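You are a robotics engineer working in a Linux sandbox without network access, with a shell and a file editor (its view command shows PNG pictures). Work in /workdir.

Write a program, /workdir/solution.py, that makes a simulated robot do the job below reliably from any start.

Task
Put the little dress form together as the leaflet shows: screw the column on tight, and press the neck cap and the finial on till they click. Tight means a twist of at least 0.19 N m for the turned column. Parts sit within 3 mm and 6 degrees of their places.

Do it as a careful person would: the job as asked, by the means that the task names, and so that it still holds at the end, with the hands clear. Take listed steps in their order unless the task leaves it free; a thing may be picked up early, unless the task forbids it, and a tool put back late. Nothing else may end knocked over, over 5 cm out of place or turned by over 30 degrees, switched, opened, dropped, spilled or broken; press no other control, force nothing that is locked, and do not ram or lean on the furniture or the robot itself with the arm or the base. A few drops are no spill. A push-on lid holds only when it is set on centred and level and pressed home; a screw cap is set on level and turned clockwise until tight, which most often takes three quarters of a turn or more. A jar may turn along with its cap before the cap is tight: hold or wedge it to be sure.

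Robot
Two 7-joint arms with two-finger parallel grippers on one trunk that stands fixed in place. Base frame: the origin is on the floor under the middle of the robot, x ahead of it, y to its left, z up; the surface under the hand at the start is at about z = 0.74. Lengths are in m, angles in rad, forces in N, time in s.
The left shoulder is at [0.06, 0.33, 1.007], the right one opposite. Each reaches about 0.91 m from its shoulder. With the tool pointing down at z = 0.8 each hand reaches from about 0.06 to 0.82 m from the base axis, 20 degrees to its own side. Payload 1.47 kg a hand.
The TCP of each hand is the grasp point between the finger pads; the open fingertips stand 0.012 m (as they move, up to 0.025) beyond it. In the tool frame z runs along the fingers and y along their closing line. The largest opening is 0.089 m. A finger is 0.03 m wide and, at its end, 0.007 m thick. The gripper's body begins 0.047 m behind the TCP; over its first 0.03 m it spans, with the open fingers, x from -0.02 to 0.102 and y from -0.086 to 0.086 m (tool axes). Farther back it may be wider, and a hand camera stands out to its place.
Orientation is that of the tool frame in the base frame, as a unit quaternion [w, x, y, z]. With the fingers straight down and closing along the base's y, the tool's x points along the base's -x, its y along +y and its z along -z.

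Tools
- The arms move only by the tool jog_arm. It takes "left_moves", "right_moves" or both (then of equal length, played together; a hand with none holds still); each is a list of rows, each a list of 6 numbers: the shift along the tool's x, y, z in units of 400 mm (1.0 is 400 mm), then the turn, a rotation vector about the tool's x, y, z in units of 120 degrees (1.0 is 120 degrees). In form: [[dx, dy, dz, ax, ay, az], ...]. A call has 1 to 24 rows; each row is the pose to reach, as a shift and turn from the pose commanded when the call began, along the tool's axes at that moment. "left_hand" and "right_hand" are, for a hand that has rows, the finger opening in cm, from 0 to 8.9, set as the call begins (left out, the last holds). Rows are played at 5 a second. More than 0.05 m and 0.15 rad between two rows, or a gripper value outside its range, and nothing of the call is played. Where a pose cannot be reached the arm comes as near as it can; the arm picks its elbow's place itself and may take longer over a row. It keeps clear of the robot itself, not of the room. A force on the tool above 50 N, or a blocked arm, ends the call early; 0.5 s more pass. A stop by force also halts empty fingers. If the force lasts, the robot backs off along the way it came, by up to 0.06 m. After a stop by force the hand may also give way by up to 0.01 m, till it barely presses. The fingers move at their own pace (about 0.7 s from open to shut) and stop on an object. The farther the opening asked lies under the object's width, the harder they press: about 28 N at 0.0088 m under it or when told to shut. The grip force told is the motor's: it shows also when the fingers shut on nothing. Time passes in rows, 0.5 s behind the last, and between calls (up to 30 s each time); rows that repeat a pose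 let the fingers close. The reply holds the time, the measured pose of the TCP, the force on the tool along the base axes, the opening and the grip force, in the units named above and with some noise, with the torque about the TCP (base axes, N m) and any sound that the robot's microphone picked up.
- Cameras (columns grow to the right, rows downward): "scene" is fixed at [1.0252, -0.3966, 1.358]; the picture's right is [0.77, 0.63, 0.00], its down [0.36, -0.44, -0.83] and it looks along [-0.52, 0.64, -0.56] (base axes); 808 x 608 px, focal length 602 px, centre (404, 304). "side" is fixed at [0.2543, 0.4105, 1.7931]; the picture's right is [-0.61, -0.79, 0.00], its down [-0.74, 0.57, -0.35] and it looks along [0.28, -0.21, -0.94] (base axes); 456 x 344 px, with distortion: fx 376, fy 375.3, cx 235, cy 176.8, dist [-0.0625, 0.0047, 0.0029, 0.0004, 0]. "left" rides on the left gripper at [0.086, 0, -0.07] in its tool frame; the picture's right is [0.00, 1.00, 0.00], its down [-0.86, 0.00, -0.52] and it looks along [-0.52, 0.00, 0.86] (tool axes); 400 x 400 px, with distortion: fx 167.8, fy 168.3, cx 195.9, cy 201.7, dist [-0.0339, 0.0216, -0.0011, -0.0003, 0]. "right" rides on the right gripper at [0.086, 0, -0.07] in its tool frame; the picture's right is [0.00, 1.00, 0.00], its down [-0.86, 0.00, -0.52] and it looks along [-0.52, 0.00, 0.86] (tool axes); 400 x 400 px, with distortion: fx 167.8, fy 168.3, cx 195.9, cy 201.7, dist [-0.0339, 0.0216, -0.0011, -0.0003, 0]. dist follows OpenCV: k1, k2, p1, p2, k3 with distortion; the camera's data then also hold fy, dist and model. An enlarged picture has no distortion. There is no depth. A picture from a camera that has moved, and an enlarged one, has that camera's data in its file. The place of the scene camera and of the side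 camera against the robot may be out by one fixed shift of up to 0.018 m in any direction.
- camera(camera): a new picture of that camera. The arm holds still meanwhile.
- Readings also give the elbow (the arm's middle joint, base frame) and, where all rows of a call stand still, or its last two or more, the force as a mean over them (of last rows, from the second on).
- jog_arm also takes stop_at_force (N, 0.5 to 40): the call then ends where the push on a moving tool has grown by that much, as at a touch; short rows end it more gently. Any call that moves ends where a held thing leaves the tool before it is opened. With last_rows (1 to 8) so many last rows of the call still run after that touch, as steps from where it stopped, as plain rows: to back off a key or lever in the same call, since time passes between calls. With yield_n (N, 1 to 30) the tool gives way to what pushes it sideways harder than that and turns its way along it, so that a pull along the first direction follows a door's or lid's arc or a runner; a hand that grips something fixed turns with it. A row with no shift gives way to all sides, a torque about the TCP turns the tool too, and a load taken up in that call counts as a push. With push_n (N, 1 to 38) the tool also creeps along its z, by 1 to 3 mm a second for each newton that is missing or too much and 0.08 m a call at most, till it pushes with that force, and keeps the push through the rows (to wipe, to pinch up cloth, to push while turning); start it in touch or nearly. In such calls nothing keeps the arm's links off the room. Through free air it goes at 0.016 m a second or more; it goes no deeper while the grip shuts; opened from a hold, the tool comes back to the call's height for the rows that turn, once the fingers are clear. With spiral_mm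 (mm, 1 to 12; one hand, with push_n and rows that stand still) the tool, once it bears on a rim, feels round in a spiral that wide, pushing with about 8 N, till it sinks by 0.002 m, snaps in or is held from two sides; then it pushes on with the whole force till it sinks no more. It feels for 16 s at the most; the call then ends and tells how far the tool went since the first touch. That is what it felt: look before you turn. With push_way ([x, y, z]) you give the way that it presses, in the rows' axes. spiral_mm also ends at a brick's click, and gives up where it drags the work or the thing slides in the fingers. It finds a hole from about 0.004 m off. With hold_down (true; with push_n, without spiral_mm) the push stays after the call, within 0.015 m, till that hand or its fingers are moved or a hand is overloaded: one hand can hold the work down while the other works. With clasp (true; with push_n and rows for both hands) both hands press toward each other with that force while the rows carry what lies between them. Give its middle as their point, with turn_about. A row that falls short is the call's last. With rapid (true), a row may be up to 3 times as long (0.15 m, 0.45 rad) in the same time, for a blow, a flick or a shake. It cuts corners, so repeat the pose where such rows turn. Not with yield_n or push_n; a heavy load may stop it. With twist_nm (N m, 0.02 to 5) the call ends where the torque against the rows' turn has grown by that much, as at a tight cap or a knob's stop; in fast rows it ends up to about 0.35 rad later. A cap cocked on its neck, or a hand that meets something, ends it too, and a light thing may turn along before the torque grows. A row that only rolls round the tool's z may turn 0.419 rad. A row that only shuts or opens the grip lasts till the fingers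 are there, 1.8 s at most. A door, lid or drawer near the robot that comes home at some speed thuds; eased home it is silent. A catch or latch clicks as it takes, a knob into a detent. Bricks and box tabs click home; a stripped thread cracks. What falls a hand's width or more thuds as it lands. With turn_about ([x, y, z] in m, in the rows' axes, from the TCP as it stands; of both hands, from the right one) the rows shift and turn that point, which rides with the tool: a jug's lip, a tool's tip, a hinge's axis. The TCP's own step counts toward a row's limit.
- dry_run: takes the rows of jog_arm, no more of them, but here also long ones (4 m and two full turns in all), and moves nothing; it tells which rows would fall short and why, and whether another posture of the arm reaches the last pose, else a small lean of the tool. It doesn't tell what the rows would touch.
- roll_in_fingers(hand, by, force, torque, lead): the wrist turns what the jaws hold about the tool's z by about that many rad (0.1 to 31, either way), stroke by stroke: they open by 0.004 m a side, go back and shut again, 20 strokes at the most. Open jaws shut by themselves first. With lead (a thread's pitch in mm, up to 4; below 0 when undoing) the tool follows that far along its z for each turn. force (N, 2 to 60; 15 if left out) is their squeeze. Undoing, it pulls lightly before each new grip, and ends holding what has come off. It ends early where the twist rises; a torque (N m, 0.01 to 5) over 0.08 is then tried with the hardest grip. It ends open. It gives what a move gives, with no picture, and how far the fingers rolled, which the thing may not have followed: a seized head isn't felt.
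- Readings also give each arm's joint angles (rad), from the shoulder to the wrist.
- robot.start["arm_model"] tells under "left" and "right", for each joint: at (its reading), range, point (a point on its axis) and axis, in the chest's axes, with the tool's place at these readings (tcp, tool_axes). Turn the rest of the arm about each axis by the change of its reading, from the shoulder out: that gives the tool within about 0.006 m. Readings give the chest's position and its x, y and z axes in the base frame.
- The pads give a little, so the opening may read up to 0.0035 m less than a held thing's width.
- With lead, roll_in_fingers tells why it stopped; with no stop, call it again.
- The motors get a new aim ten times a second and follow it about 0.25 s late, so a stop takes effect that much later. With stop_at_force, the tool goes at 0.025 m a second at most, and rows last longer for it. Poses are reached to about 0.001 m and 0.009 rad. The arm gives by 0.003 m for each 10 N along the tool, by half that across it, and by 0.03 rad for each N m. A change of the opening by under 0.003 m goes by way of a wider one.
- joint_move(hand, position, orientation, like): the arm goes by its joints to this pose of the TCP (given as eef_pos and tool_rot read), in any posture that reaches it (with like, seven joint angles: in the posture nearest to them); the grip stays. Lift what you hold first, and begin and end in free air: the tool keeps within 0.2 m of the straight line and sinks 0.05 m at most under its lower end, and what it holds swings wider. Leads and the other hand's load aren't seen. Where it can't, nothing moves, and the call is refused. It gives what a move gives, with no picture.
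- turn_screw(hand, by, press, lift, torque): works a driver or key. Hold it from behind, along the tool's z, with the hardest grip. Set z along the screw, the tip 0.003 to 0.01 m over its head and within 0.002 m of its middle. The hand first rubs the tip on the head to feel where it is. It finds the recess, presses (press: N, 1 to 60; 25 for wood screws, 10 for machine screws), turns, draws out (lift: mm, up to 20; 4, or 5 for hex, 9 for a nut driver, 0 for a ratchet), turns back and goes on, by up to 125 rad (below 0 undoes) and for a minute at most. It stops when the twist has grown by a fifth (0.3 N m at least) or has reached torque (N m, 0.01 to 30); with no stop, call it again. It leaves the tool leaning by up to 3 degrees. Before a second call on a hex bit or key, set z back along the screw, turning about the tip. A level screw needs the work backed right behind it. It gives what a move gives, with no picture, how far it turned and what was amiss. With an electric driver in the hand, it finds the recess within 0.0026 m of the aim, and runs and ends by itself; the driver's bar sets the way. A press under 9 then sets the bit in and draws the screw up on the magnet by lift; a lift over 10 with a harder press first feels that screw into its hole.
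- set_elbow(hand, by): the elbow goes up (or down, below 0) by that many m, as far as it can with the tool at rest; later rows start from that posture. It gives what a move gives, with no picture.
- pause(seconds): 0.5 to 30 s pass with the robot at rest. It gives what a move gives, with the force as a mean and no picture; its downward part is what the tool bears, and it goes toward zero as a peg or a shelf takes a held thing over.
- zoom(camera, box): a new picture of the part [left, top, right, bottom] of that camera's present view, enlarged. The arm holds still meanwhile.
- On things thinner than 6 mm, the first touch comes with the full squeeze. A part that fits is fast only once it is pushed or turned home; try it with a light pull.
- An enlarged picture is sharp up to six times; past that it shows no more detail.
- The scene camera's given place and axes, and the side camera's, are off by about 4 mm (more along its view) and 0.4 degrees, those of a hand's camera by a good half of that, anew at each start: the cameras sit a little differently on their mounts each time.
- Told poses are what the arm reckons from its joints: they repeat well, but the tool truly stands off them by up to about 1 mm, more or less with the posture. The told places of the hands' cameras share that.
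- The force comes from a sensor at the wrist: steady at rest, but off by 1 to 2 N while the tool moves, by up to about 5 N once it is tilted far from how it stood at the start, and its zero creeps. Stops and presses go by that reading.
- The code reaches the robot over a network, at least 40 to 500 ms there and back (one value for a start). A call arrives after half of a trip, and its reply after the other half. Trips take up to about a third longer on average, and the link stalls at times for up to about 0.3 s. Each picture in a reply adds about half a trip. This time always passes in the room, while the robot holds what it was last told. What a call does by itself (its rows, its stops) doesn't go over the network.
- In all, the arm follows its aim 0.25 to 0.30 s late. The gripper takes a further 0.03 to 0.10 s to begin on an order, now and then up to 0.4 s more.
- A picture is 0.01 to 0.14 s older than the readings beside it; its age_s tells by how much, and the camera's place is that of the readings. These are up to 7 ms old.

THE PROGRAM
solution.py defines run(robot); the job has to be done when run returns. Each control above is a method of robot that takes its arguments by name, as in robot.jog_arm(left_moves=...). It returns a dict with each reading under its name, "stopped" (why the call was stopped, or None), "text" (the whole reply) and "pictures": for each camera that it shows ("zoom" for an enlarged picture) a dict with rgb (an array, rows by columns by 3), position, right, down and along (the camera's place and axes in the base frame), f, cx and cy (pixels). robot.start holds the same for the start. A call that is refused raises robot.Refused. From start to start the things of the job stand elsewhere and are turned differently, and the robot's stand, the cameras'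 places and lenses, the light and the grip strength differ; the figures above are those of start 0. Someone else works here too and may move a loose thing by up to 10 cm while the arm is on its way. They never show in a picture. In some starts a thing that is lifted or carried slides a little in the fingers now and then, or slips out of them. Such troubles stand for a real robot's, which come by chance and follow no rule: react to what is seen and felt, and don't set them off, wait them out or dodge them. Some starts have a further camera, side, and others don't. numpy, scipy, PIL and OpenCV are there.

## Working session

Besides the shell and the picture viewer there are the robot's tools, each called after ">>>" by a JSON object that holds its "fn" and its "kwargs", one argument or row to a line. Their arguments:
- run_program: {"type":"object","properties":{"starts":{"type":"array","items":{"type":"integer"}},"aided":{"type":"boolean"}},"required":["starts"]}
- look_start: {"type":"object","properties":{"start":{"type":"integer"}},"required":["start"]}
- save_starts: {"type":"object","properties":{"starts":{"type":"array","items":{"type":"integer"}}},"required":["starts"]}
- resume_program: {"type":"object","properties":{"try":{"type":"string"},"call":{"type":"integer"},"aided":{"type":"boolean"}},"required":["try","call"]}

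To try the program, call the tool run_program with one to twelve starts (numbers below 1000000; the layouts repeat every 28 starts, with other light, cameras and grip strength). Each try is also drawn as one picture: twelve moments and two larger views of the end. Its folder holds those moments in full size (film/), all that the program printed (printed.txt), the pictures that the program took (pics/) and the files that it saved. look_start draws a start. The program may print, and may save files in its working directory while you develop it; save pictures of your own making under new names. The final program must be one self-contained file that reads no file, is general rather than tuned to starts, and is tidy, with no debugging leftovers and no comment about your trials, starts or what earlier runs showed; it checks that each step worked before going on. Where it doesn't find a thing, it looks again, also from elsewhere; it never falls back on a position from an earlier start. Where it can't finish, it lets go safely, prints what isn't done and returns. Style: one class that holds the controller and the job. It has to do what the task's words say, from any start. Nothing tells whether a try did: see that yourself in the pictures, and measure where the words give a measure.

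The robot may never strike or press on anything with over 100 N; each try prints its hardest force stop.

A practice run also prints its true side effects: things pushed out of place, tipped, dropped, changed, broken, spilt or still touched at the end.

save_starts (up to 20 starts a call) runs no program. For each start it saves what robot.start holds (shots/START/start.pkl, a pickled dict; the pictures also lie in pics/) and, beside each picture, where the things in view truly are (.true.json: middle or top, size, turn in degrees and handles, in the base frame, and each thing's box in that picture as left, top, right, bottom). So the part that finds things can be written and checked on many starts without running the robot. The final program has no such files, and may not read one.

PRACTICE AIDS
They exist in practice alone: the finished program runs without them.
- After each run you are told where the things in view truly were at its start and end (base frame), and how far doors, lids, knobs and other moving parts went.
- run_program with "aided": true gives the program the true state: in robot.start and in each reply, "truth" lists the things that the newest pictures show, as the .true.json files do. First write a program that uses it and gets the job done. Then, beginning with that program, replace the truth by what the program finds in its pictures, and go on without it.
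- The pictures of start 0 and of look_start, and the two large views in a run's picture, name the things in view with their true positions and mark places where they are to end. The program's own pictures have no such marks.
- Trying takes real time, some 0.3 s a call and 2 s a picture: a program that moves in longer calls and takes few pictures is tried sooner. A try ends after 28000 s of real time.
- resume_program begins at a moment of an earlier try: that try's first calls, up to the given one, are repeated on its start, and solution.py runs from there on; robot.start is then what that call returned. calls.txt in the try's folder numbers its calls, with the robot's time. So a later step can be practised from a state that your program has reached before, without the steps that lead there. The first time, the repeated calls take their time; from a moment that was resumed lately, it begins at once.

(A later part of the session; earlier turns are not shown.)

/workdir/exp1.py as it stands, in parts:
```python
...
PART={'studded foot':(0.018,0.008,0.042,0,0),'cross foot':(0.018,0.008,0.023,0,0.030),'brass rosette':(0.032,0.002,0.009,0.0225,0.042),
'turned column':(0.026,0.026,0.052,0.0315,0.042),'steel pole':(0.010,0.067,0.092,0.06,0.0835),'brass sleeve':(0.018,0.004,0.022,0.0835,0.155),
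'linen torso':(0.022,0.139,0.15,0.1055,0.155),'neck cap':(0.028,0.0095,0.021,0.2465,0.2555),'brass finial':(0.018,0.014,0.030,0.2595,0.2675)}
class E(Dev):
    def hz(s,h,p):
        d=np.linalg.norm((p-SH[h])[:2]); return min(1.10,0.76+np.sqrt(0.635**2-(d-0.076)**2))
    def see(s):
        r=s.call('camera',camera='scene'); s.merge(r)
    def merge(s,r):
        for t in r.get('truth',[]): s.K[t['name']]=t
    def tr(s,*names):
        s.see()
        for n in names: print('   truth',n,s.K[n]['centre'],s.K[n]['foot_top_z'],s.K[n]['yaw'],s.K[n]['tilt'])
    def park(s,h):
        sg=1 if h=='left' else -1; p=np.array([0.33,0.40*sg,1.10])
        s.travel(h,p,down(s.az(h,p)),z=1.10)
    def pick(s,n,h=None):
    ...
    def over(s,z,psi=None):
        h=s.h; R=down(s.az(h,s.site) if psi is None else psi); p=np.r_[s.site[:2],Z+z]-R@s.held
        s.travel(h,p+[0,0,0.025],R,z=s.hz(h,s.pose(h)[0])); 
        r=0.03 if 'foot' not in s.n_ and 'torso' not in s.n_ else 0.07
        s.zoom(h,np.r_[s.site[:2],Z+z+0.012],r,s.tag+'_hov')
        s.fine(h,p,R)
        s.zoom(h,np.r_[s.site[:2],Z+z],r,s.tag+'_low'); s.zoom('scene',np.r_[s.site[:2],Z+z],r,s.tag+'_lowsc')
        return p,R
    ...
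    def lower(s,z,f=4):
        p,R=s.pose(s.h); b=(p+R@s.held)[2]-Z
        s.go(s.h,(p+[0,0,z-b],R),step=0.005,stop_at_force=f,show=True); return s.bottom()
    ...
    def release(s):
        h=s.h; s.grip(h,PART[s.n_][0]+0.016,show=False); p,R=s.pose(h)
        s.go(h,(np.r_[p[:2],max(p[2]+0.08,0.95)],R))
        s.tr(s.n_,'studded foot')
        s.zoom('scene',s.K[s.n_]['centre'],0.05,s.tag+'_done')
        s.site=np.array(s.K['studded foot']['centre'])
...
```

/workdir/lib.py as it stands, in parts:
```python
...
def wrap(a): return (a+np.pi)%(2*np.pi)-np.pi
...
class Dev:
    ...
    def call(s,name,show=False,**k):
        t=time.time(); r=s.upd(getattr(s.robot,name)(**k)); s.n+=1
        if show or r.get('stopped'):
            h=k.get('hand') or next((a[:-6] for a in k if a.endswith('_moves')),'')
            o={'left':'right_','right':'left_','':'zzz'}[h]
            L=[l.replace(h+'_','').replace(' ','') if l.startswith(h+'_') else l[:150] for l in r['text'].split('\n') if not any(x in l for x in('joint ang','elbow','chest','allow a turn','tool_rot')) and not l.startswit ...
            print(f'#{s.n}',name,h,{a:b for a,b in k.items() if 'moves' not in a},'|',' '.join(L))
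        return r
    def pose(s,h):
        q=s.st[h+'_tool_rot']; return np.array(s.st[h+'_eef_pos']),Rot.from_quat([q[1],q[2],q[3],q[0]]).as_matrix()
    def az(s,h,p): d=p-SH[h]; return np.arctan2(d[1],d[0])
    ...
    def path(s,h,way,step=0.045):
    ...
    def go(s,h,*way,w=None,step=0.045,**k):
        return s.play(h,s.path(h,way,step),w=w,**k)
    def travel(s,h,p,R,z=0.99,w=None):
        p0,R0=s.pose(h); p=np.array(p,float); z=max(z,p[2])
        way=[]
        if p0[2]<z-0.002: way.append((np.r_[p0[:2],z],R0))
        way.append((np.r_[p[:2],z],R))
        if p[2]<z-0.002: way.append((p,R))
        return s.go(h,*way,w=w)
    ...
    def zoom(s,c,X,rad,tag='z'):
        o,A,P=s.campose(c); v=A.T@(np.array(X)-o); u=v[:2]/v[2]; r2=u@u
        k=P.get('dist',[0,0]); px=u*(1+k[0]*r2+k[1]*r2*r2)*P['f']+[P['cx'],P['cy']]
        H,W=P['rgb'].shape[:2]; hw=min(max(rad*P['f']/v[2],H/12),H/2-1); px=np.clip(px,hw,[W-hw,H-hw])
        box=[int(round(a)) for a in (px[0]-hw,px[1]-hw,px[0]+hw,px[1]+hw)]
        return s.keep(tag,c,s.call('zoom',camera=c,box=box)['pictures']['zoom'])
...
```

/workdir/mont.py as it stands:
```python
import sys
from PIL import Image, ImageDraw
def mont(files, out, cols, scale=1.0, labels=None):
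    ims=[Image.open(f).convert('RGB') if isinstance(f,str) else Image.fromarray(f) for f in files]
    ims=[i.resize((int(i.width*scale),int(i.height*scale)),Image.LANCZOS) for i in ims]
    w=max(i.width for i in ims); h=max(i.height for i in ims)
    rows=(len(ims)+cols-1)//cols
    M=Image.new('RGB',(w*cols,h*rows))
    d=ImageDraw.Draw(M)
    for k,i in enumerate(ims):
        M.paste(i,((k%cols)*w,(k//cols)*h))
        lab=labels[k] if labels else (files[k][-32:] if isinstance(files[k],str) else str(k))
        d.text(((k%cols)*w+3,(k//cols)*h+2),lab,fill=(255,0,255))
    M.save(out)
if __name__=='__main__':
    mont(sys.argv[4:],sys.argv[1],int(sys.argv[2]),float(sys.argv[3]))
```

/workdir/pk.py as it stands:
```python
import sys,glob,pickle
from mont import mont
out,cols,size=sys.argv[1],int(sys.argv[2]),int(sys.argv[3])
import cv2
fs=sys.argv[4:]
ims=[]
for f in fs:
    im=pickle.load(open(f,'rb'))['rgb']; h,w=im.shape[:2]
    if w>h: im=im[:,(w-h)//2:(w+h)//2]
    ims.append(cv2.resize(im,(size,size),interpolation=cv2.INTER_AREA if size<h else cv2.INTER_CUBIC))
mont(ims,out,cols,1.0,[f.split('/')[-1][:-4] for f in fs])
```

```bash
cd /workdir; d=$(ls -d runs/* | tail -1); echo $d; cat $d/printed.txt | cut -c1-400
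```

```text
runs/007_start11
#97 pause  {'seconds': 0.5} | t: 140.9 left_eef_pos: [0.5209, -0.0612, 0.8293] left_wrist_force: [-0.3, -0.2, 0.5] left_mean force: [-0.28, -0.28, 0.45] left_wrist_torque: [0.05, -0.03, -0.01] left_grip_width: 0.0259 left_finger_force: 27.6 right_eef_pos: [0.3298, -0.3991, 1.0996] right_wrist_force: [0.0, 0.0, -0.1] right_mean force: [0.18, 0.01, -0.11] right_wrist_torque: [0.01, 0.0, 0.0] right_g
#98 jog_arm left {'push_n': 8, 'twist_nm': 0.12} | t: 143.8 eef_pos:[0.5217,-0.0619,0.8287] wrist_force:[0.0,-0.5,5.0] wrist_torque:[0.13,-0.06,0.03] grip_width:0.0259 finger_force:27.9
  rel -2.595929284810974
   truth turned column [0.521, -0.062, 0.801] [0.775, 0.828] 139.0 0
   truth studded foot [0.521, -0.062, 0.761] [0.74, 0.781] 43.0 0
#100 jog_arm left {'left_hand': 3.5999999999999996} | t: 146.2 eef_pos:[0.5217,-0.0618,0.8287] wrist_force:[0.0,-0.2,0.3] meanforce:[-0.1,-0.06,0.27] wrist_torque:[0.03,0.01,0.0] grip_width:0.0359 finger_force:0.1
#101 jog_arm left {} | t: 149.8 eef_pos:[0.5212,-0.0608,0.825] wrist_force:[-0.5,-0.3,0.5] wrist_torque:[0.05,-0.08,0.01] grip_width:0.0359 finger_force:0.0
#102 jog_arm left {'left_hand': 0} | t: 151.2 eef_pos:[0.5209,-0.0609,0.8249] wrist_force:[-0.4,-0.3,0.4] meanforce:[-0.21,-0.34,0.35] wrist_torque:[0.06,0.0,0.01] grip_width:0.0266 finger_force:28.2
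#103 jog_arm left {'push_n': 8, 'twist_nm': 0.12} | t: 155.1 eef_pos:[0.521,-0.0622,0.824] wrist_force:[-2.9,1.6,7.9] wrist_torque:[0.13,0.06,0.03] grip_width:0.0266 finger_force:27.5
  rel -2.596796333593816
   truth turned column [0.522, -0.062, 0.801] [0.775, 0.827] -159.0 1
   truth studded foot [0.522, -0.062, 0.761] [0.74, 0.782] 42.0 1
#105 jog_arm left {'left_hand': 3.5999999999999996} | t: 157.5 eef_pos:[0.5213,-0.0622,0.8241] wrist_force:[0.0,-0.2,0.5] meanforce:[-0.37,-0.11,0.4] wrist_torque:[0.03,0.0,0.01] grip_width:0.0355 finger_force:0.0
#106 jog_arm left {} | t: 161.1 eef_pos:[0.5207,-0.0608,0.8191] wrist_force:[0.2,0.3,0.3] wrist_torque:[-0.02,0.03,0.01] grip_width:0.0355 finger_force:0.1
#107 jog_arm left {'left_hand': 0} | t: 162.4 eef_pos:[0.5209,-0.0607,0.8195] wrist_force:[0.1,0.1,0.7] meanforce:[0.07,0.13,0.4] wrist_torque:[-0.01,-0.01,0.01] grip_width:0.0266 finger_force:27.6
#108 jog_arm left {'push_n': 8, 'twist_nm': 0.12} | t: 166.7 eef_pos:[0.5201,-0.0622,0.8184] wrist_force:[-3.3,0.7,9.1] wrist_torque:[0.12,-0.02,0.02] grip_width:0.0266 finger_force:28.7
  rel -2.5938383715789906
   truth turned column [0.521, -0.062, 0.8] [0.774, 0.826] -96.0 0
   truth studded foot [0.521, -0.062, 0.761] [0.74, 0.781] 42.0 0
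#110 jog_arm left {'left_hand': 3.5999999999999996} | t: 169.5 eef_pos:[0.52,-0.0621,0.8184] wrist_force:[-0.2,-0.2,0.5] meanforce:[-0.15,-0.17,0.64] wrist_torque:[0.03,-0.03,0.01] grip_width:0.0355 finger_force:0.0
#111 jog_arm left {} | t: 173.1 eef_pos:[0.5207,-0.0605,0.8125] wrist_force:[-0.3,-0.1,0.5] wrist_torque:[0.02,-0.05,0.01] grip_width:0.0355 finger_force:0.0
#112 jog_arm left {'left_hand': 0} | t: 174.3 eef_pos:[0.5209,-0.0604,0.8137] wrist_force:[0.0,-0.1,0.7] meanforce:[-0.13,-0.23,0.47] wrist_torque:[0.02,-0.03,0.01] grip_width:0.0266 finger_force:28.5
#113 jog_arm left {'push_n': 8, 'twist_nm': 0.12} | t: 178.8 eef_pos:[0.5197,-0.0621,0.8127] wrist_force:[-2.6,1.4,7.5] wrist_torque:[0.16,0.1,0.02] grip_width:0.0266 finger_force:28.3
  rel -2.5975212272503203
   truth turned column [0.522, -0.062, 0.799] [0.773, 0.825] -35.0 0
   truth studded foot [0.522, -0.062, 0.761] [0.74, 0.781] 42.0 0
#115 jog_arm left {'left_hand': 3.5999999999999996} | t: 181.2 eef_pos:[0.5198,-0.0622,0.8128] wrist_force:[-0.1,-0.1,0.3] meanforce:[-0.27,-0.08,0.27] wrist_torque:[0.01,-0.01,0.01] grip_width:0.0355 finger_force:0.0
#116 jog_arm left {} | t: 184.8 eef_pos:[0.5209,-0.0609,0.8075] wrist_force:[-0.5,0.0,0.3] wrist_torque:[0.01,-0.08,0.0] grip_width:0.0355 finger_force:0.1
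#117 jog_arm left {'left_hand': 0} | t: 186.1 eef_pos:[0.5208,-0.0608,0.8074] wrist_force:[-0.2,-0.1,0.5] meanforce:[-0.44,-0.1,0.34] wrist_torque:[0.03,-0.05,0.01] grip_width:0.0266 finger_force:27.9
#118 jog_arm left {'push_n': 8, 'twist_nm': 0.12} | t: 190.1 eef_pos:[0.5197,-0.0624,0.8064] wrist_force:[-3.0,0.8,7.4] wrist_torque:[0.09,0.06,0.02] grip_width:0.0266 finger_force:28.2
  rel -2.601128659806286
   truth turned column [0.522, -0.063, 0.798] [0.772, 0.824] 27.0 0
   truth studded foot [0.521, -0.063, 0.761] [0.74, 0.781] 42.0 0
#120 jog_arm left {'left_hand': 3.5999999999999996} | t: 192.6 eef_pos:[0.5198,-0.0624,0.8064] wrist_force:[0.0,-0.2,0.3] meanforce:[-0.17,-0.07,0.43] wrist_torque:[0.03,0.0,0.0] grip_width:0.0355 finger_force:0.1
#121 jog_arm left {} | t: 196.3 eef_pos:[0.5209,-0.0603,0.8007] wrist_force:[-0.4,0.3,0.5] wrist_torque:[-0.04,-0.08,-0.01] grip_width:0.0355 finger_force:0.1
#122 jog_arm left {'left_hand': 0} | t: 197.6 eef_pos:[0.5208,-0.0604,0.8009] wrist_force:[-0.2,-0.1,0.3] meanforce:[-0.15,-0.19,0.29] wrist_torque:[0.04,-0.04,0.0] grip_width:0.0266 finger_force:28.3
#123 jog_arm left {'push_n': 8, 'twist_nm': 0.12} | t: 199.9 eef_pos:[0.5217,-0.0626,0.8009] wrist_force:[-0.3,0.0,0.1] wrist_torque:[-0.02,0.02,0.0] grip_width:0.0266 finger_force:28.0 stopped in row 7 (left hand): the torque grew by the amount asked; the commanded pose is now the measured one
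  rel 0.7586758160317952
   truth turned column [0.519, -0.063, 0.798] [0.772, 0.824] -78.0 0
   truth studded foot [0.519, -0.063, 0.761] [0.74, 0.782] 44.0 0
#125 pause  {'seconds': 0.5} | t: 201.9 left_eef_pos: [0.5219, -0.0626, 0.8009] left_wrist_force: [-0.7, 0.4, 0.2] left_mean force: [-0.71, 0.27, 0.34] left_wrist_torque: [-0.01, 0.03, 0.0] left_grip_width: 0.0266 left_finger_force: 27.9 right_eef_pos: [0.3298, -0.3991, 1.0996] right_wrist_force: [0.3, -0.2, -0.2] right_mean force: [0.25, -0.1, -0.16] right_wrist_torque: [0.03, 0.04, 0.0] right_gr
#126 jog_arm left {'push_n': 15} | t: 203.3 eef_pos:[0.5237,-0.0641,0.8006] wrist_force:[-3.5,1.7,13.1] wrist_torque:[0.18,0.14,0.1] grip_width:0.0263 finger_force:28.7
  rel 0.7004377269624276
#127 pause  {'seconds': 0.5} | t: 204.7 left_eef_pos: [0.5238, -0.0642, 0.8006] left_wrist_force: [-3.3, 1.6, 12.8] left_mean force: [-3.32, 1.7, 12.94] left_wrist_torque: [0.16, 0.12, 0.05] left_grip_width: 0.0263 left_finger_force: 28.2 right_eef_pos: [0.3296, -0.3991, 1.0997] right_wrist_force: [0.5, -0.1, -0.3] right_mean force: [0.4, -0.09, -0.25] right_wrist_torque: [0.01, 0.06, -0.01] right
#128 jog_arm left {'push_n': 15} | t: 206.0 eef_pos:[0.5244,-0.0644,0.8004] wrist_force:[-2.6,2.8,13.5] wrist_torque:[0.06,0.15,0.11] grip_width:0.0263 finger_force:27.9
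  rel 0.6420267197365264
#129 pause  {'seconds': 0.5} | t: 207.4 left_eef_pos: [0.5245, -0.0645, 0.8004] left_wrist_force: [-2.6, 2.7, 13.6] left_mean force: [-2.59, 2.63, 13.63] left_wrist_torque: [0.07, 0.11, 0.05] left_grip_width: 0.0263 left_finger_force: 28.0 right_eef_pos: [0.3296, -0.3991, 1.0997] right_wrist_force: [0.3, 0.1, -0.2] right_mean force: [0.29, -0.11, -0.19] right_wrist_torque: [-0.01, 0.04, 0.0] right
#130 jog_arm left {'push_n': 15} | t: 208.7 eef_pos:[0.5246,-0.0648,0.8003] wrist_force:[-2.7,2.5,15.2] wrist_torque:[0.13,0.06,0.16] grip_width:0.0263 finger_force:27.4
  rel 0.5842606683189366
#131 pause  {'seconds': 0.5} | t: 210.1 left_eef_pos: [0.5247, -0.0648, 0.8003] left_wrist_force: [-2.5, 2.4, 14.9] left_mean force: [-2.68, 2.39, 15.02] left_wrist_torque: [0.14, 0.06, 0.07] left_grip_width: 0.0263 left_finger_force: 28.2 right_eef_pos: [0.3295, -0.3991, 1.0997] right_wrist_force: [0.4, -0.1, -0.1] right_mean force: [0.34, -0.07, -0.12] right_wrist_torque: [0.02, 0.06, 0.0] right
#132 jog_arm left {'push_n': 15} | t: 211.4 eef_pos:[0.5249,-0.0649,0.8] wrist_force:[-2.9,0.9,15.3] wrist_torque:[0.17,0.06,0.2] grip_width:0.0263 finger_force:28.1
  rel 0.521938050557333
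#133 pause  {'seconds': 0.5} | t: 212.8 left_eef_pos: [0.525, -0.0649, 0.8] left_wrist_force: [-2.6, 0.9, 15.2] left_mean force: [-2.75, 0.92, 15.14] left_wrist_torque: [0.16, 0.06, 0.1] left_grip_width: 0.0263 left_finger_force: 28.1 right_eef_pos: [0.3295, -0.3991, 1.0997] right_wrist_force: [0.4, -0.1, 0.0] right_mean force: [0.37, -0.07, -0.1] right_wrist_torque: [0.03, 0.05, 0.0] right_grip_w
   truth turned column [0.522, -0.064, 0.798] [0.772, 0.824] -88.0 0
   truth studded foot [0.522, -0.064, 0.761] [0.74, 0.781] 41.0 0
   truth turned column [0.522, -0.064, 0.798] [0.772, 0.824] -88.0 0
   truth studded foot [0.522, -0.064, 0.761] [0.74, 0.782] 41.0 0
END 138
```

```bash
cd /workdir; sed -i "s/if a.endswith('_moves')),'')/if a.endswith('_moves')),getattr(s,'h',''))/" lib.py
sed -i "s/'steel pole':(0.010,0.067,0.092,0.06,0.0835),'brass sleeve':(0.018,0.004,0.022,0.0835,0.155)/'steel pole':(0.010,0.067,0.092,0.05,0.084),'brass sleeve':(0.018,0.004,0.022,0.084,0.16)/" exp1.py
cat > solution.py <<'EOF'
import sys; sys.path.insert(0,'/workdir')
from exp1 import *
import exp1
def run(robot):
    d=E(robot); d.base=pickle.load(open('/workdir/runs/006_start11/start.pkl','rb')); d.K={}; d.merge(d.base); d.n=138
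    d.h='left'; d.call('pause',seconds=0.5); d.see(); d.site=np.array(d.K['studded foot']['centre'])
    d.pick('steel pole'); d.over(0.089); d.lower(0.05); d.release()
    top=d.K['steel pole']['foot_top_z'][1]-Z; d.site=np.array(d.K['steel pole']['centre'])
    d.pick('brass sleeve'); d.over(top+0.005); d.lower(0.082); d.release(); d.site=np.array(d.K['steel pole']['centre'])
    h=d.pick('linen torso'); az=d.az(h,d.site); yaw=np.radians(d.K['studded foot']['yaw'])
    p,R=d.pose(h); d.go(h,(np.r_[p[:2],1.09],R))
    d.over(top+0.005,az+wrap(2*(yaw-az))/2); d.lower(0.104); d.release(); d.site=np.array(d.K['linen torso']['centre'])
    top=d.K['linen torso']['foot_top_z'][1]-Z
    d.pick('neck cap'); d.over(top+0.005); d.lower(top-0.012,3); d.lower(top-0.014,8); d.lower(top-0.016,15); d.lower(top-0.02,22); d.release(); d.site=np.array(d.K['neck cap']['centre'])
    top=d.K['neck cap']['foot_top_z'][1]-Z
    d.pick('brass finial'); d.over(top+0.005); d.lower(top-0.012,3); d.lower(top-0.014,8); d.lower(top-0.016,15); d.lower(top-0.02,22); d.release()
    d.park(d.h)
    for z in (0.78,0.86,0.94,1.01): d.zoom('scene',np.r_[d.site[:2],z],0.05,'end')
    print('END',d.n)
EOF
```

```text
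(no output)
```

>>> {"fn": "resume_program", "kwargs": {
  "try": "007_start11",
  "call": 138,
  "aided": true
}}

```text
start 11: the program ran to its end; ended at 401 s after 137 calls; force stops 0; side effects: none; picture: runs/008_start11/film.png
truly, at the start (base frame, m): studded foot middle [0.465, -0.085, 0.761], turned 100.0 degrees; cross foot middle [0.595, 0.044, 0.751], turned 25.0 degrees; brass rosette middle [0.432, 0.303, 0.744], turned 43.0 degrees; steel pole middle [0.658, 0.29, 0.794], turned -97.0 degrees; brass sleeve middle [0.685, 0.217, 0.759], turned -136.0 degrees; linen torso middle [0.681, -0.378, 0.815], turned -54.0 degrees; turned column middle [0.591, 0.251, 0.774], turned -42.0 degrees; neck cap middle [0.646, -0.049, 0.75], turned 51.0 degrees; brass finial middle [0.472, -0.366, 0.755], turned -134.0 degrees; torso board middle [0.57, -0.255, 0.75], turned -90.0 degrees; stand parts board middle [0.589, 0.231, 0.755], turned -97.0 degrees
truly, at the end (base frame, m): studded foot middle [0.522, -0.064, 0.761], turned 41.0 degrees; cross foot middle [0.521, -0.064, 0.751], turned -49.0 degrees; brass rosette middle [0.521, -0.064, 0.767], turned 12.0 degrees; steel pole middle [0.625, 0.117, 0.751], turned 3.0 degrees; brass sleeve middle [0.597, 0.0, 0.749], turned 167.0 degrees; linen torso middle [0.693, -0.033, 0.769], turned 43.0 degrees; turned column middle [0.522, -0.064, 0.798], turned -88.0 degrees; neck cap middle [0.643, -0.087, 0.756], turned 102.0 degrees; brass finial middle [0.654, -0.072, 0.751], turned 12.0 degrees; torso board middle [0.57, -0.255, 0.75], turned -90.0 degrees; yellow t-shirt middle [0.983, -0.126, 0.774], its own corners (two of the hem, then the upper outer ends) [[0.887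, -0.158, 0.743], [0.979, -0.161, 0.741], [1.052, -0.198, 0.744], [0.949, -0.031, 0.741]], the middle of its top edge [1.078, -0.085, 0.751], 23% lying open; stand parts board middle [0.589, 0.232, 0.755], turned -97.0 degrees
_force:[0.2,-0.3,0.1] wrist_torque:[0.04,0.03,0.01] grip_width:0.0 finger_force:23.0
#236 jog_arm right {'stop_at_force': 3} | t: 350.8 eef_pos:[0.6895,-0.0377,0.8226] wrist_force:[0.4,-0.2,0.0] wrist_torque:[0.03,0.05,0.0] grip_width:0.0 finger_force:22.8
   bottom at [ 0.3 -0.2 49.1]
#237 jog_arm right {'stop_at_force': 8} | t: 351.9 eef_pos:[0.6895,-0.0377,0.822] wrist_force:[0.2,-0.3,0.0] wrist_torque:[0.04,0.03,0.0] grip_width:0.0 finger_force:23.0
   bottom at [ 0.3 -0.2 48.5]
#238 jog_arm right {'stop_at_force': 15} | t: 353.0 eef_pos:[0.6895,-0.0377,0.8195] wrist_force:[0.2,-0.2,0.0] wrist_torque:[0.03,0.02,0.01] grip_width:0.0 finger_force:23.0
   bottom at [ 0.3 -0.2 46. ]
#239 jog_arm right {'stop_at_force': 22} | t: 354.3 eef_pos:[0.689,-0.0367,0.8153] wrist_force:[0.2,-0.3,-0.2] wrist_torque:[0.05,0.02,0.0] grip_width:0.0 finger_force:22.8
   bottom at [-0.2  0.8 41.8]
   truth neck cap [0.659, -0.073, 0.75] [0.731, 0.769] -142.0 45
   truth studded foot [0.522, -0.064, 0.761] [0.74, 0.782] 41.0 0
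#252 jog_arm right {'right_hand': 0} | t: 371.3 eef_pos:[0.4718,-0.3658,0.7783] wrist_force:[0.1,-0.1,-0.2] meanforce:[0.11,-0.19,-0.26] wrist_torque:[0.02,0.01,0.0] grip_width:0.0178 finger_force:28.3
#254 jog_arm right {} | t: 373.2 eef_pos:[0.4717,-0.3659,0.8478] wrist_force:[0.0,-0.1,-0.7] wrist_torque:[0.02,0.0,0.0] grip_width:0.0178 finger_force:28.0
#263 jog_arm right {'stop_at_force': 3} | t: 387.3 eef_pos:[0.6585,-0.0729,0.8033] wrist_force:[0.3,-0.4,-0.3] wrist_torque:[0.08,0.04,0.0] grip_width:0.0178 finger_force:27.9 stopped in row 4 (right hand): the force on the tool changed by as much as was asked; the commanded pose now lies on the row's line, as far along as t
   bottom at [-0.1  0.1 25. ]
#264 jog_arm right {'stop_at_force': 8} | t: 388.8 eef_pos:[0.6591,-0.0727,0.794] wrist_force:[0.3,-0.3,0.7] wrist_torque:[0.08,0.01,0.01] grip_width:0.0178 finger_force:27.7
   bottom at [ 0.5  0.3 15.7]
#265 jog_arm right {'stop_at_force': 15} | t: 390.0 eef_pos:[0.6597,-0.0724,0.7933] wrist_force:[0.0,-0.4,3.6] wrist_torque:[0.03,0.03,0.0] grip_width:0.0178 finger_force:28.2
   bottom at [ 1.1  0.5 15. ]
#266 jog_arm right {'stop_at_force': 22} | t: 391.4 eef_pos:[0.661,-0.0723,0.7928] wrist_force:[0.2,-0.5,9.1] wrist_torque:[0.0,0.08,0.0] grip_width:0.0178 finger_force:27.6
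   bottom at [ 2.6  0.7 14.5]
   truth brass finial [0.654, -0.072, 0.751] [0.737, 0.765] 12.0 105
   truth studded foot [0.522, -0.064, 0.761] [0.74, 0.782] 41.0 0
END 275
```

```bash
cd /workdir; d=$(ls -d runs/* | tail -1); echo $d; cat $d/printed.txt | cut -c1-300; python3 pk.py tmp/m.png 7 270 $(ls $d/v*.pkl | grep -v "_shut\|_at" )
```

```text
runs/008_start11
#149 jog_arm left {'left_hand': 0} | t: 234.1 eef_pos:[0.6579,0.2907,0.8401] wrist_force:[0.0,-0.3,0.1] meanforce:[-0.06,-0.32,0.06] wrist_torque:[-0.04,-0.01,0.0] grip_width:0.01 finger_force:27.7
#151 jog_arm left {} | t: 236.3 eef_pos:[0.6584,0.2909,0.9104] wrist_force:[0.2,-0.3,-0.4] wrist_torque:[0.05,0.0,-0.01] grip_width:0.01 finger_force:27.7
#154 jog_arm left {} | t: 240.9 eef_pos:[0.5714,0.0646,1.0997] wrist_force:[-1.6,-2.5,-1.4] wrist_torque:[0.31,-0.2,-0.01] grip_width:0.0 finger_force:22.7 heard: thud stopped in row 13 (left hand): the held thing left the tool; the commanded pose is now the measured one
#160 jog_arm left {'stop_at_force': 4} | t: 248.7 eef_pos:[0.5231,-0.0643,0.8819] wrist_force:[-0.5,-0.5,0.3] wrist_torque:[0.07,-0.08,0.0] grip_width:0.0 finger_force:22.9
   bottom at [ 1.1 -0.4 49.8]
   truth steel pole [0.625, 0.117, 0.751] [0.738, 0.765] 3.0 99
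   truth studded foot [0.522, -0.064, 0.761] [0.74, 0.782] 41.0 0
#174 jog_arm left {'left_hand': 0} | t: 268.6 eef_pos:[0.6853,0.2183,0.777] wrist_force:[-0.4,-0.1,0.3] meanforce:[-0.56,0.01,0.3] wrist_torque:[0.0,-0.06,0.01] grip_width:0.0178 finger_force:28.0
#176 jog_arm left {} | t: 270.8 eef_pos:[0.6847,0.218,0.8455] wrist_force:[-0.6,0.3,-1.0] wrist_torque:[-0.03,-0.06,0.01] grip_width:0.0178 finger_force:28.3
#186 jog_arm left {'stop_at_force': 4} | t: 286.3 eef_pos:[0.6252,0.1158,0.8507] wrist_force:[-0.4,-0.3,-0.7] wrist_torque:[0.04,-0.06,0.0] grip_width:0.0178 finger_force:28.1
   bottom at [ 0.  -0.6 81.7]
   truth brass sleeve [0.597, 0.0, 0.749] [0.737, 0.761] 167.0 90
   truth studded foot [0.522, -0.064, 0.761] [0.74, 0.782] 41.0 0
#200 jog_arm right {'right_hand': 0} | t: 307.9 eef_pos:[0.6819,-0.3779,0.9036] wrist_force:[0.3,-0.3,-0.3] meanforce:[0.21,-0.25,-0.24] wrist_torque:[0.04,0.05,0.01] grip_width:0.0233 finger_force:28.0
#202 jog_arm right {} | t: 309.9 eef_pos:[0.6818,-0.3775,0.973] wrist_force:[0.6,-0.5,-1.4] wrist_torque:[0.07,0.07,-0.02] grip_width:0.0233 finger_force:27.5
#212 jog_arm right {'stop_at_force': 4} | t: 322.0 eef_pos:[0.6269,0.0599,0.9835] wrist_force:[0.4,-0.2,-1.6] wrist_torque:[0.03,0.04,0.0] grip_width:0.0233 finger_force:27.6 right hand out of reach, approached as far as the arm can: row 3 (row 3: the arm is stretched; short by 0.005 m and 0.0 rad)
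   bottom at [  3.5 -57.5  79.9]
   truth linen torso [0.689, -0.038, 0.769] [0.735, 0.802] 40.0 87
   truth studded foot [0.522, -0.064, 0.761] [0.74, 0.782] 41.0 0
#225 jog_arm right {'right_hand': 0} | t: 337.5 eef_pos:[0.6401,-0.0953,0.7645] wrist_force:[0.2,-0.1,-0.1] meanforce:[0.11,-0.14,0.02] wrist_torque:[0.03,0.03,0.0] grip_width:0.0 finger_force:22.3
#227 jog_arm right {} | t: 339.6 eef_pos:[0.6401,-0.0963,0.8345] wrist_force:[0.2,-0.3,0.1] wrist_torque:[0.04,0.03,0.01] grip_width:0.0 finger_force:23.0
#236 jog_arm right {'stop_at_force': 3} | t: 350.8 eef_pos:[0.6895,-0.0377,0.8226] wrist_force:[0.4,-0.2,0.0] wrist_torque:[0.03,0.05,0.0] grip_width:0.0 finger_force:22.8
   bottom at [ 0.3 -0.2 49.1]
#237 jog_arm right {'stop_at_force': 8} | t: 351.9 eef_pos:[0.6895,-0.0377,0.822] wrist_force:[0.2,-0.3,0.0] wrist_torque:[0.04,0.03,0.0] grip_width:0.0 finger_force:23.0
   bottom at [ 0.3 -0.2 48.5]
#238 jog_arm right {'stop_at_force': 15} | t: 353.0 eef_pos:[0.6895,-0.0377,0.8195] wrist_force:[0.2,-0.2,0.0] wrist_torque:[0.03,0.02,0.01] grip_width:0.0 finger_force:23.0
   bottom at [ 0.3 -0.2 46. ]
#239 jog_arm right {'stop_at_force': 22} | t: 354.3 eef_pos:[0.689,-0.0367,0.8153] wrist_force:[0.2,-0.3,-0.2] wrist_torque:[0.05,0.02,0.0] grip_width:0.0 finger_force:22.8
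   bottom at [-0.2  0.8 41.8]
   truth neck cap [0.659, -0.073, 0.75] [0.731, 0.769] -142.0 45
   truth studded foot [0.522, -0.064, 0.761] [0.74, 0.782] 41.0 0
#252 jog_arm right {'right_hand': 0} | t: 371.3 eef_pos:[0.4718,-0.3658,0.7783] wrist_force:[0.1,-0.1,-0.2] meanforce:[0.11,-0.19,-0.26] wrist_torque:[0.02,0.01,0.0] grip_width:0.0178 finger_force:28.3
#254 jog_arm right {} | t: 373.2 eef_pos:[0.4717,-0.3659,0.8478] wrist_force:[0.0,-0.1,-0.7] wrist_torque:[0.02,0.0,0.0] grip_width:0.0178 finger_force:28.0
#263 jog_arm right {'stop_at_force': 3} | t: 387.3 eef_pos:[0.6585,-0.0729,0.8033] wrist_force:[0.3,-0.4,-0.3] wrist_torque:[0.08,0.04,0.0] grip_width:0.0178 finger_force:27.9 stopped in row 4 (right hand): the force on the tool changed by as much as was asked; the commanded pose now lies on the row
   bottom at [-0.1  0.1 25. ]
#264 jog_arm right {'stop_at_force': 8} | t: 388.8 eef_pos:[0.6591,-0.0727,0.794] wrist_force:[0.3,-0.3,0.7] wrist_torque:[0.08,0.01,0.01] grip_width:0.0178 finger_force:27.7
   bottom at [ 0.5  0.3 15.7]
#265 jog_arm right {'stop_at_force': 15} | t: 390.0 eef_pos:[0.6597,-0.0724,0.7933] wrist_force:[0.0,-0.4,3.6] wrist_torque:[0.03,0.03,0.0] grip_width:0.0178 finger_force:28.2
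   bottom at [ 1.1  0.5 15. ]
#266 jog_arm right {'stop_at_force': 22} | t: 391.4 eef_pos:[0.661,-0.0723,0.7928] wrist_force:[0.2,-0.5,9.1] wrist_torque:[0.0,0.08,0.0] grip_width:0.0178 finger_force:27.6
   bottom at [ 2.6  0.7 14.5]
   truth brass finial [0.654, -0.072, 0.751] [0.737, 0.765] 12.0 105
   truth studded foot [0.522, -0.064, 0.761] [0.74, 0.782] 41.0 0
END 275
```

View /workdir/tmp/m.png

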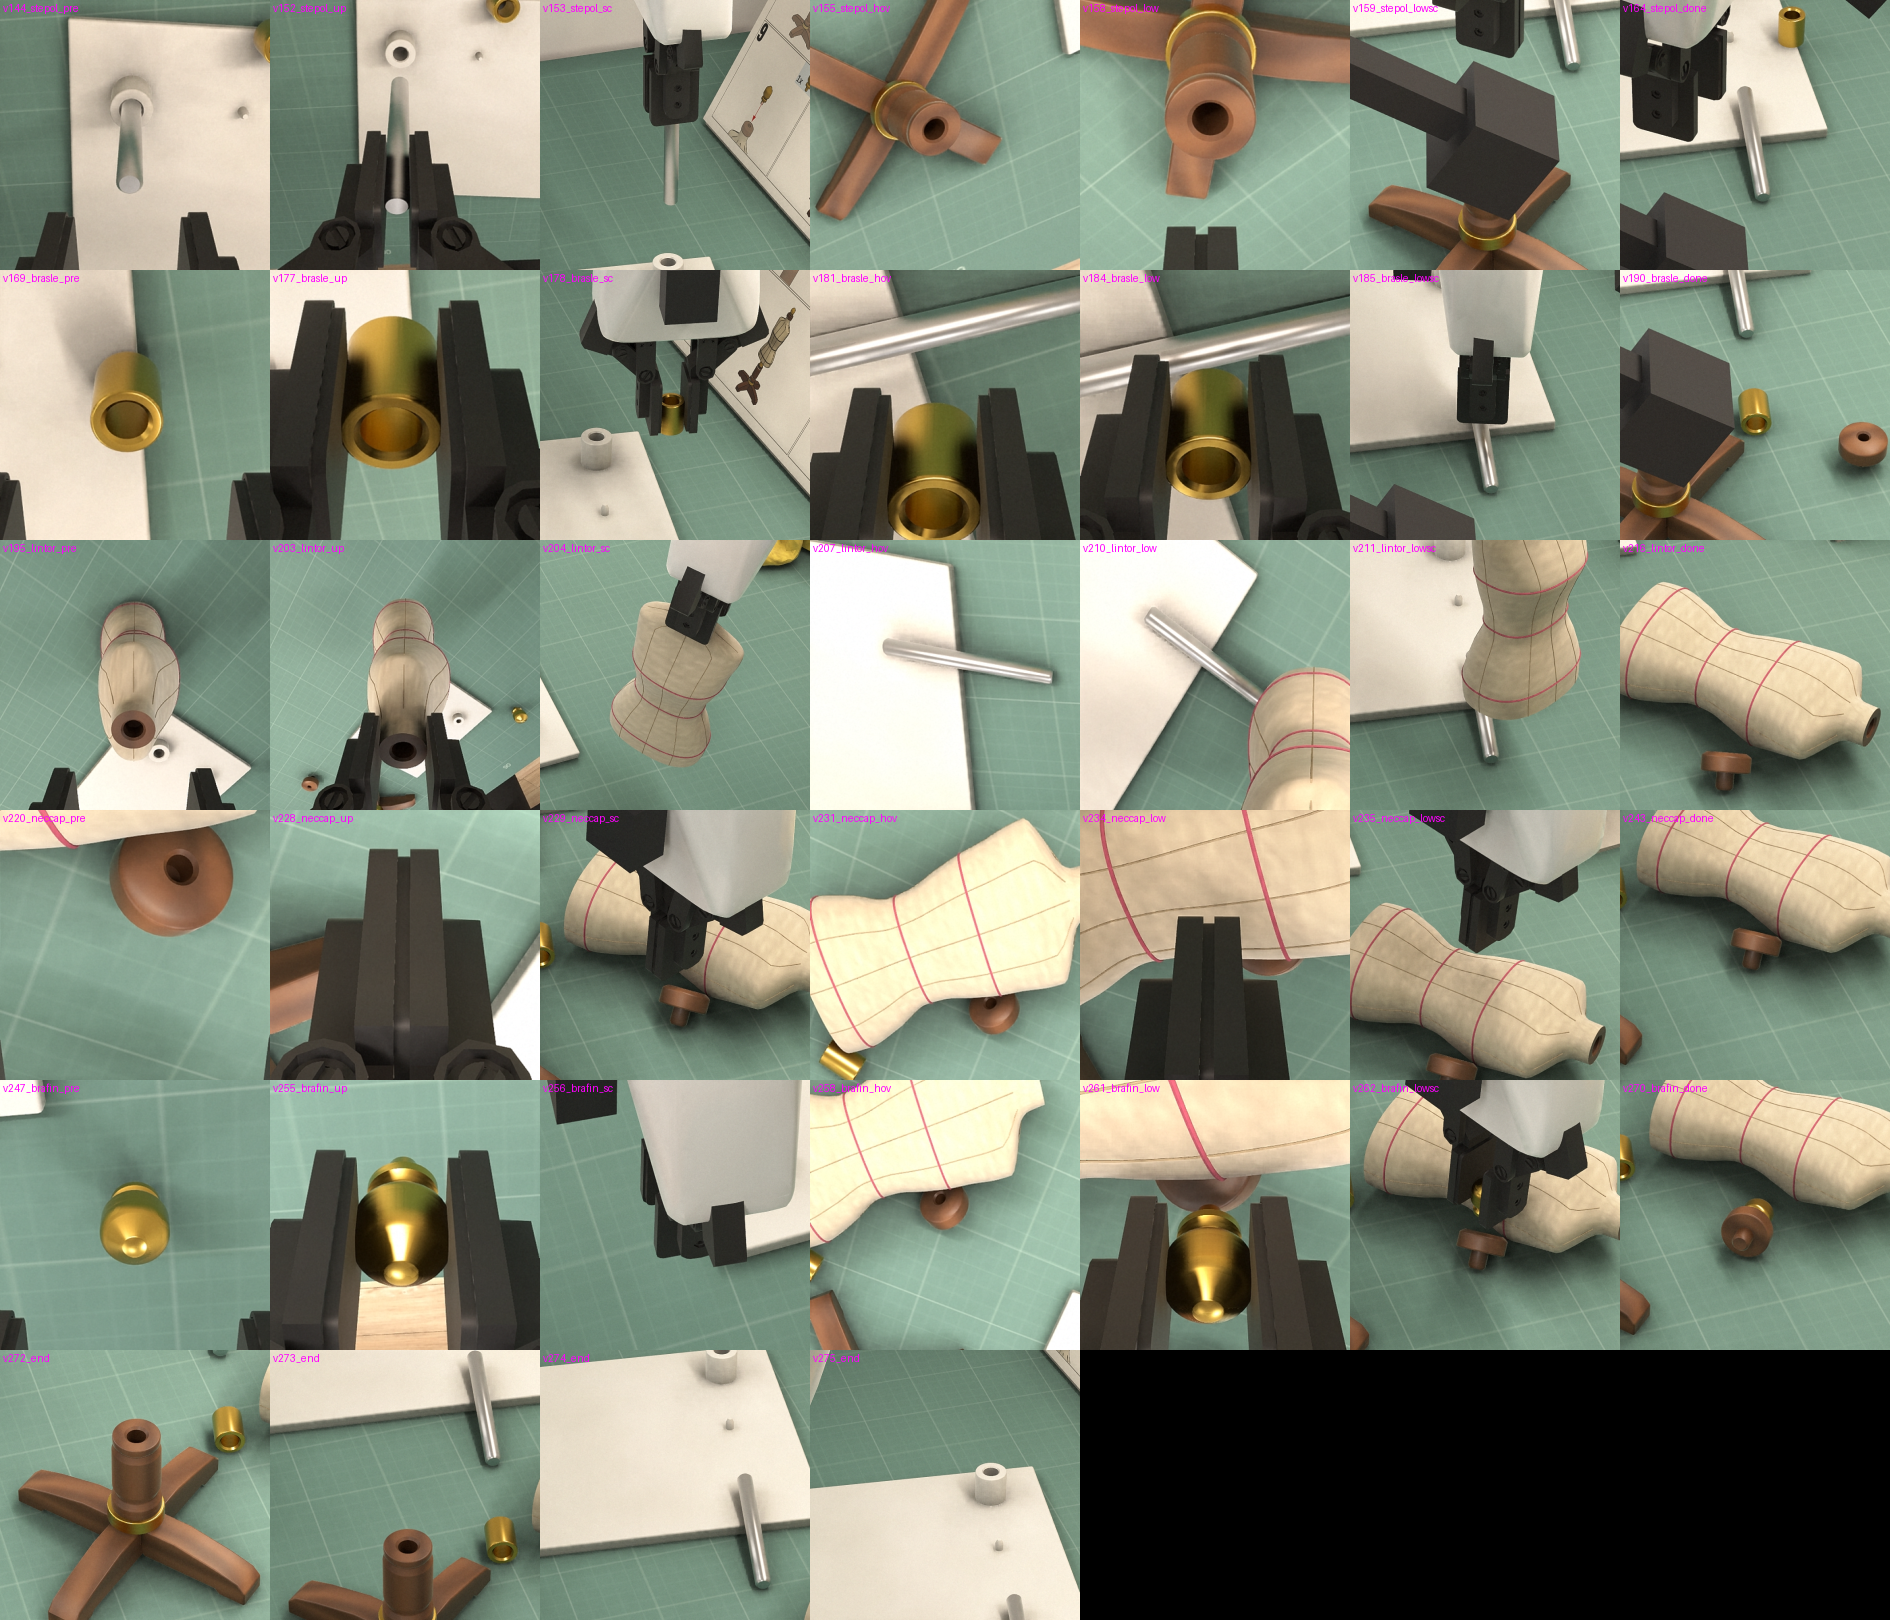

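```bash
cd /workdir; python3 - <<'EOF'
s=open('exp1.py').read()
s=s.replace("s.travel(h,p+[0,0,0.025],R,z=s.hz(h,s.pose(h)[0])); ","""p0,R0=s.pose(h); a=p+[0,0,0.025]; m=p0+(a-p0)*0.5; m[2]=a[2]; s.go(h,(m,R),(a,R))
        if s.st[h+'_grip_width']<0.003: s.tr(s.n_); raise SystemExit""")
s=s.replace("    def hz(s,h,p):","    def hz(s,h,p):")
open('exp1.py','w').write(s)
EOF
sed -i "s/    p,R=d.pose(h); d.go(h,(np.r_\[p\[:2\],1.09\],R))//" solution.py; sed -i "s/def run(robot):/def run(robot):\n    try: run2(robot)\n    except SystemExit: print('lost')\ndef run2(robot):/" solution.py; cat solution.py | head -8
```

```text
import sys; sys.path.insert(0,'/workdir')
from exp1 import *
import exp1
def run(robot):
    try: run2(robot)
    except SystemExit: print('lost')
def run2(robot):
    d=E(robot); d.base=pickle.load(open('/workdir/runs/006_start11/start.pkl','rb')); d.K={}; d.merge(d.base); d.n=138
```

>>> {"fn": "resume_program", "kwargs": {
  "try": "007_start11",
  "call": 138,
  "aided": true
}}

```text
start 11: the program ran to its end; ended at 401 s after 135 calls; force stops 0; side effects: none; picture: runs/009_start11/film.png
truly, at the start (base frame, m): studded foot middle [0.465, -0.085, 0.761], turned 100.0 degrees; cross foot middle [0.595, 0.044, 0.751], turned 25.0 degrees; brass rosette middle [0.432, 0.303, 0.744], turned 43.0 degrees; steel pole middle [0.658, 0.29, 0.794], turned -97.0 degrees; brass sleeve middle [0.685, 0.217, 0.759], turned -136.0 degrees; linen torso middle [0.681, -0.378, 0.815], turned -54.0 degrees; turned column middle [0.591, 0.251, 0.774], turned -42.0 degrees; neck cap middle [0.646, -0.049, 0.75], turned 51.0 degrees; brass finial middle [0.472, -0.366, 0.755], turned -134.0 degrees; torso board middle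 [0.57, -0.255, 0.75], turned -90.0 degrees; stand parts board middle [0.589, 0.231, 0.755], turned -97.0 degrees
truly, at the end (base frame, m): studded foot middle [0.522, -0.064, 0.761], turned 41.0 degrees; cross foot middle [0.522, -0.064, 0.751], turned -49.0 degrees; brass rosette middle [0.522, -0.064, 0.767], turned 12.0 degrees; steel pole middle [0.522, -0.064, 0.846], turned -133.0 degrees; brass sleeve middle [0.522, -0.065, 0.835], turned 104.0 degrees; linen torso middle [0.524, -0.063, 0.921], turned 42.0 degrees; turned column middle [0.522, -0.064, 0.798], turned -88.0 degrees; neck cap middle [0.525, -0.061, 0.996], turned 56.0 degrees; brass finial middle [0.525, -0.061, 1.014], turned -97.0 degrees
0.0281 finger_force:27.8 stopped in row 4 (right hand): the force on the tool changed by as much as was asked; the commanded pose now lies on the row's line, as far along as t
   bottom at [-1.00e-01  2.00e-01  2.47e+02]
#235 jog_arm right {'stop_at_force': 8} | t: 353.6 eef_pos:[0.5236,-0.0625,1.0203] wrist_force:[0.2,-0.6,6.0] wrist_torque:[0.02,0.03,0.01] grip_width:0.0281 finger_force:27.7
   bottom at [  0.7   1.  246.3]
#236 jog_arm right {'stop_at_force': 15} | t: 354.9 eef_pos:[0.5241,-0.0622,1.0193] wrist_force:[-0.2,-0.7,13.0] wrist_torque:[-0.02,-0.01,0.0] grip_width:0.0281 finger_force:27.9 heard: snap
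   bottom at [  1.5   1.4 245.3]
#237 jog_arm right {'stop_at_force': 22} | t: 356.4 eef_pos:[0.5253,-0.0606,1.0162] wrist_force:[-0.3,0.1,20.6] wrist_torque:[0.02,0.05,-0.02] grip_width:0.0278 finger_force:27.1
   bottom at [  3.    3.2 242.2]
   truth neck cap [0.523, -0.064, 0.996] [0.986, 1.007] 56.0 0
   truth studded foot [0.522, -0.064, 0.761] [0.74, 0.782] 41.0 0
#250 jog_arm right {'right_hand': 0} | t: 373.9 eef_pos:[0.4713,-0.366,0.7788] wrist_force:[0.2,-0.4,-0.1] meanforce:[0.19,-0.21,-0.05] wrist_torque:[0.06,0.03,0.01] grip_width:0.0178 finger_force:27.4
#252 jog_arm right {} | t: 375.8 eef_pos:[0.4708,-0.3661,0.8483] wrist_force:[0.4,-0.6,-1.0] wrist_torque:[0.09,0.06,0.0] grip_width:0.0178 finger_force:27.6
#261 jog_arm right {'stop_at_force': 3} | t: 386.5 eef_pos:[0.5236,-0.0634,1.0377] wrist_force:[0.2,0.0,0.0] wrist_torque:[0.03,0.09,0.0] grip_width:0.0178 finger_force:27.5 heard: snap stopped in row 4 (right hand): the force on the tool changed by as much as was asked; the commanded pose now lies on the row's line, as far along as t
   bottom at [  1.2   0.8 258.9]
#262 jog_arm right {'stop_at_force': 8} | t: 387.8 eef_pos:[0.5232,-0.0634,1.0377] wrist_force:[-0.1,-0.3,6.8] wrist_torque:[0.09,0.09,-0.01] grip_width:0.0178 finger_force:27.7
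   bottom at [  1.    1.  258.9]
#263 jog_arm right {'stop_at_force': 15} | t: 389.1 eef_pos:[0.5248,-0.0623,1.0373] wrist_force:[0.0,-0.1,16.5] wrist_torque:[0.08,0.01,0.0] grip_width:0.0178 finger_force:27.4
   bottom at [  3.1   2.3 258.5]
#264 jog_arm right {'stop_at_force': 22} | t: 390.6 eef_pos:[0.5252,-0.0617,1.0321] wrist_force:[-0.4,-0.2,24.3] wrist_torque:[0.03,0.05,0.02] grip_width:0.0178 finger_force:28.2
   bottom at [  3.7   3.  253.3]
   truth brass finial [0.525, -0.061, 1.014] [0.999, 1.03] -97.0 1
   truth studded foot [0.522, -0.064, 0.761] [0.74, 0.782] 41.0 0
END 273
```

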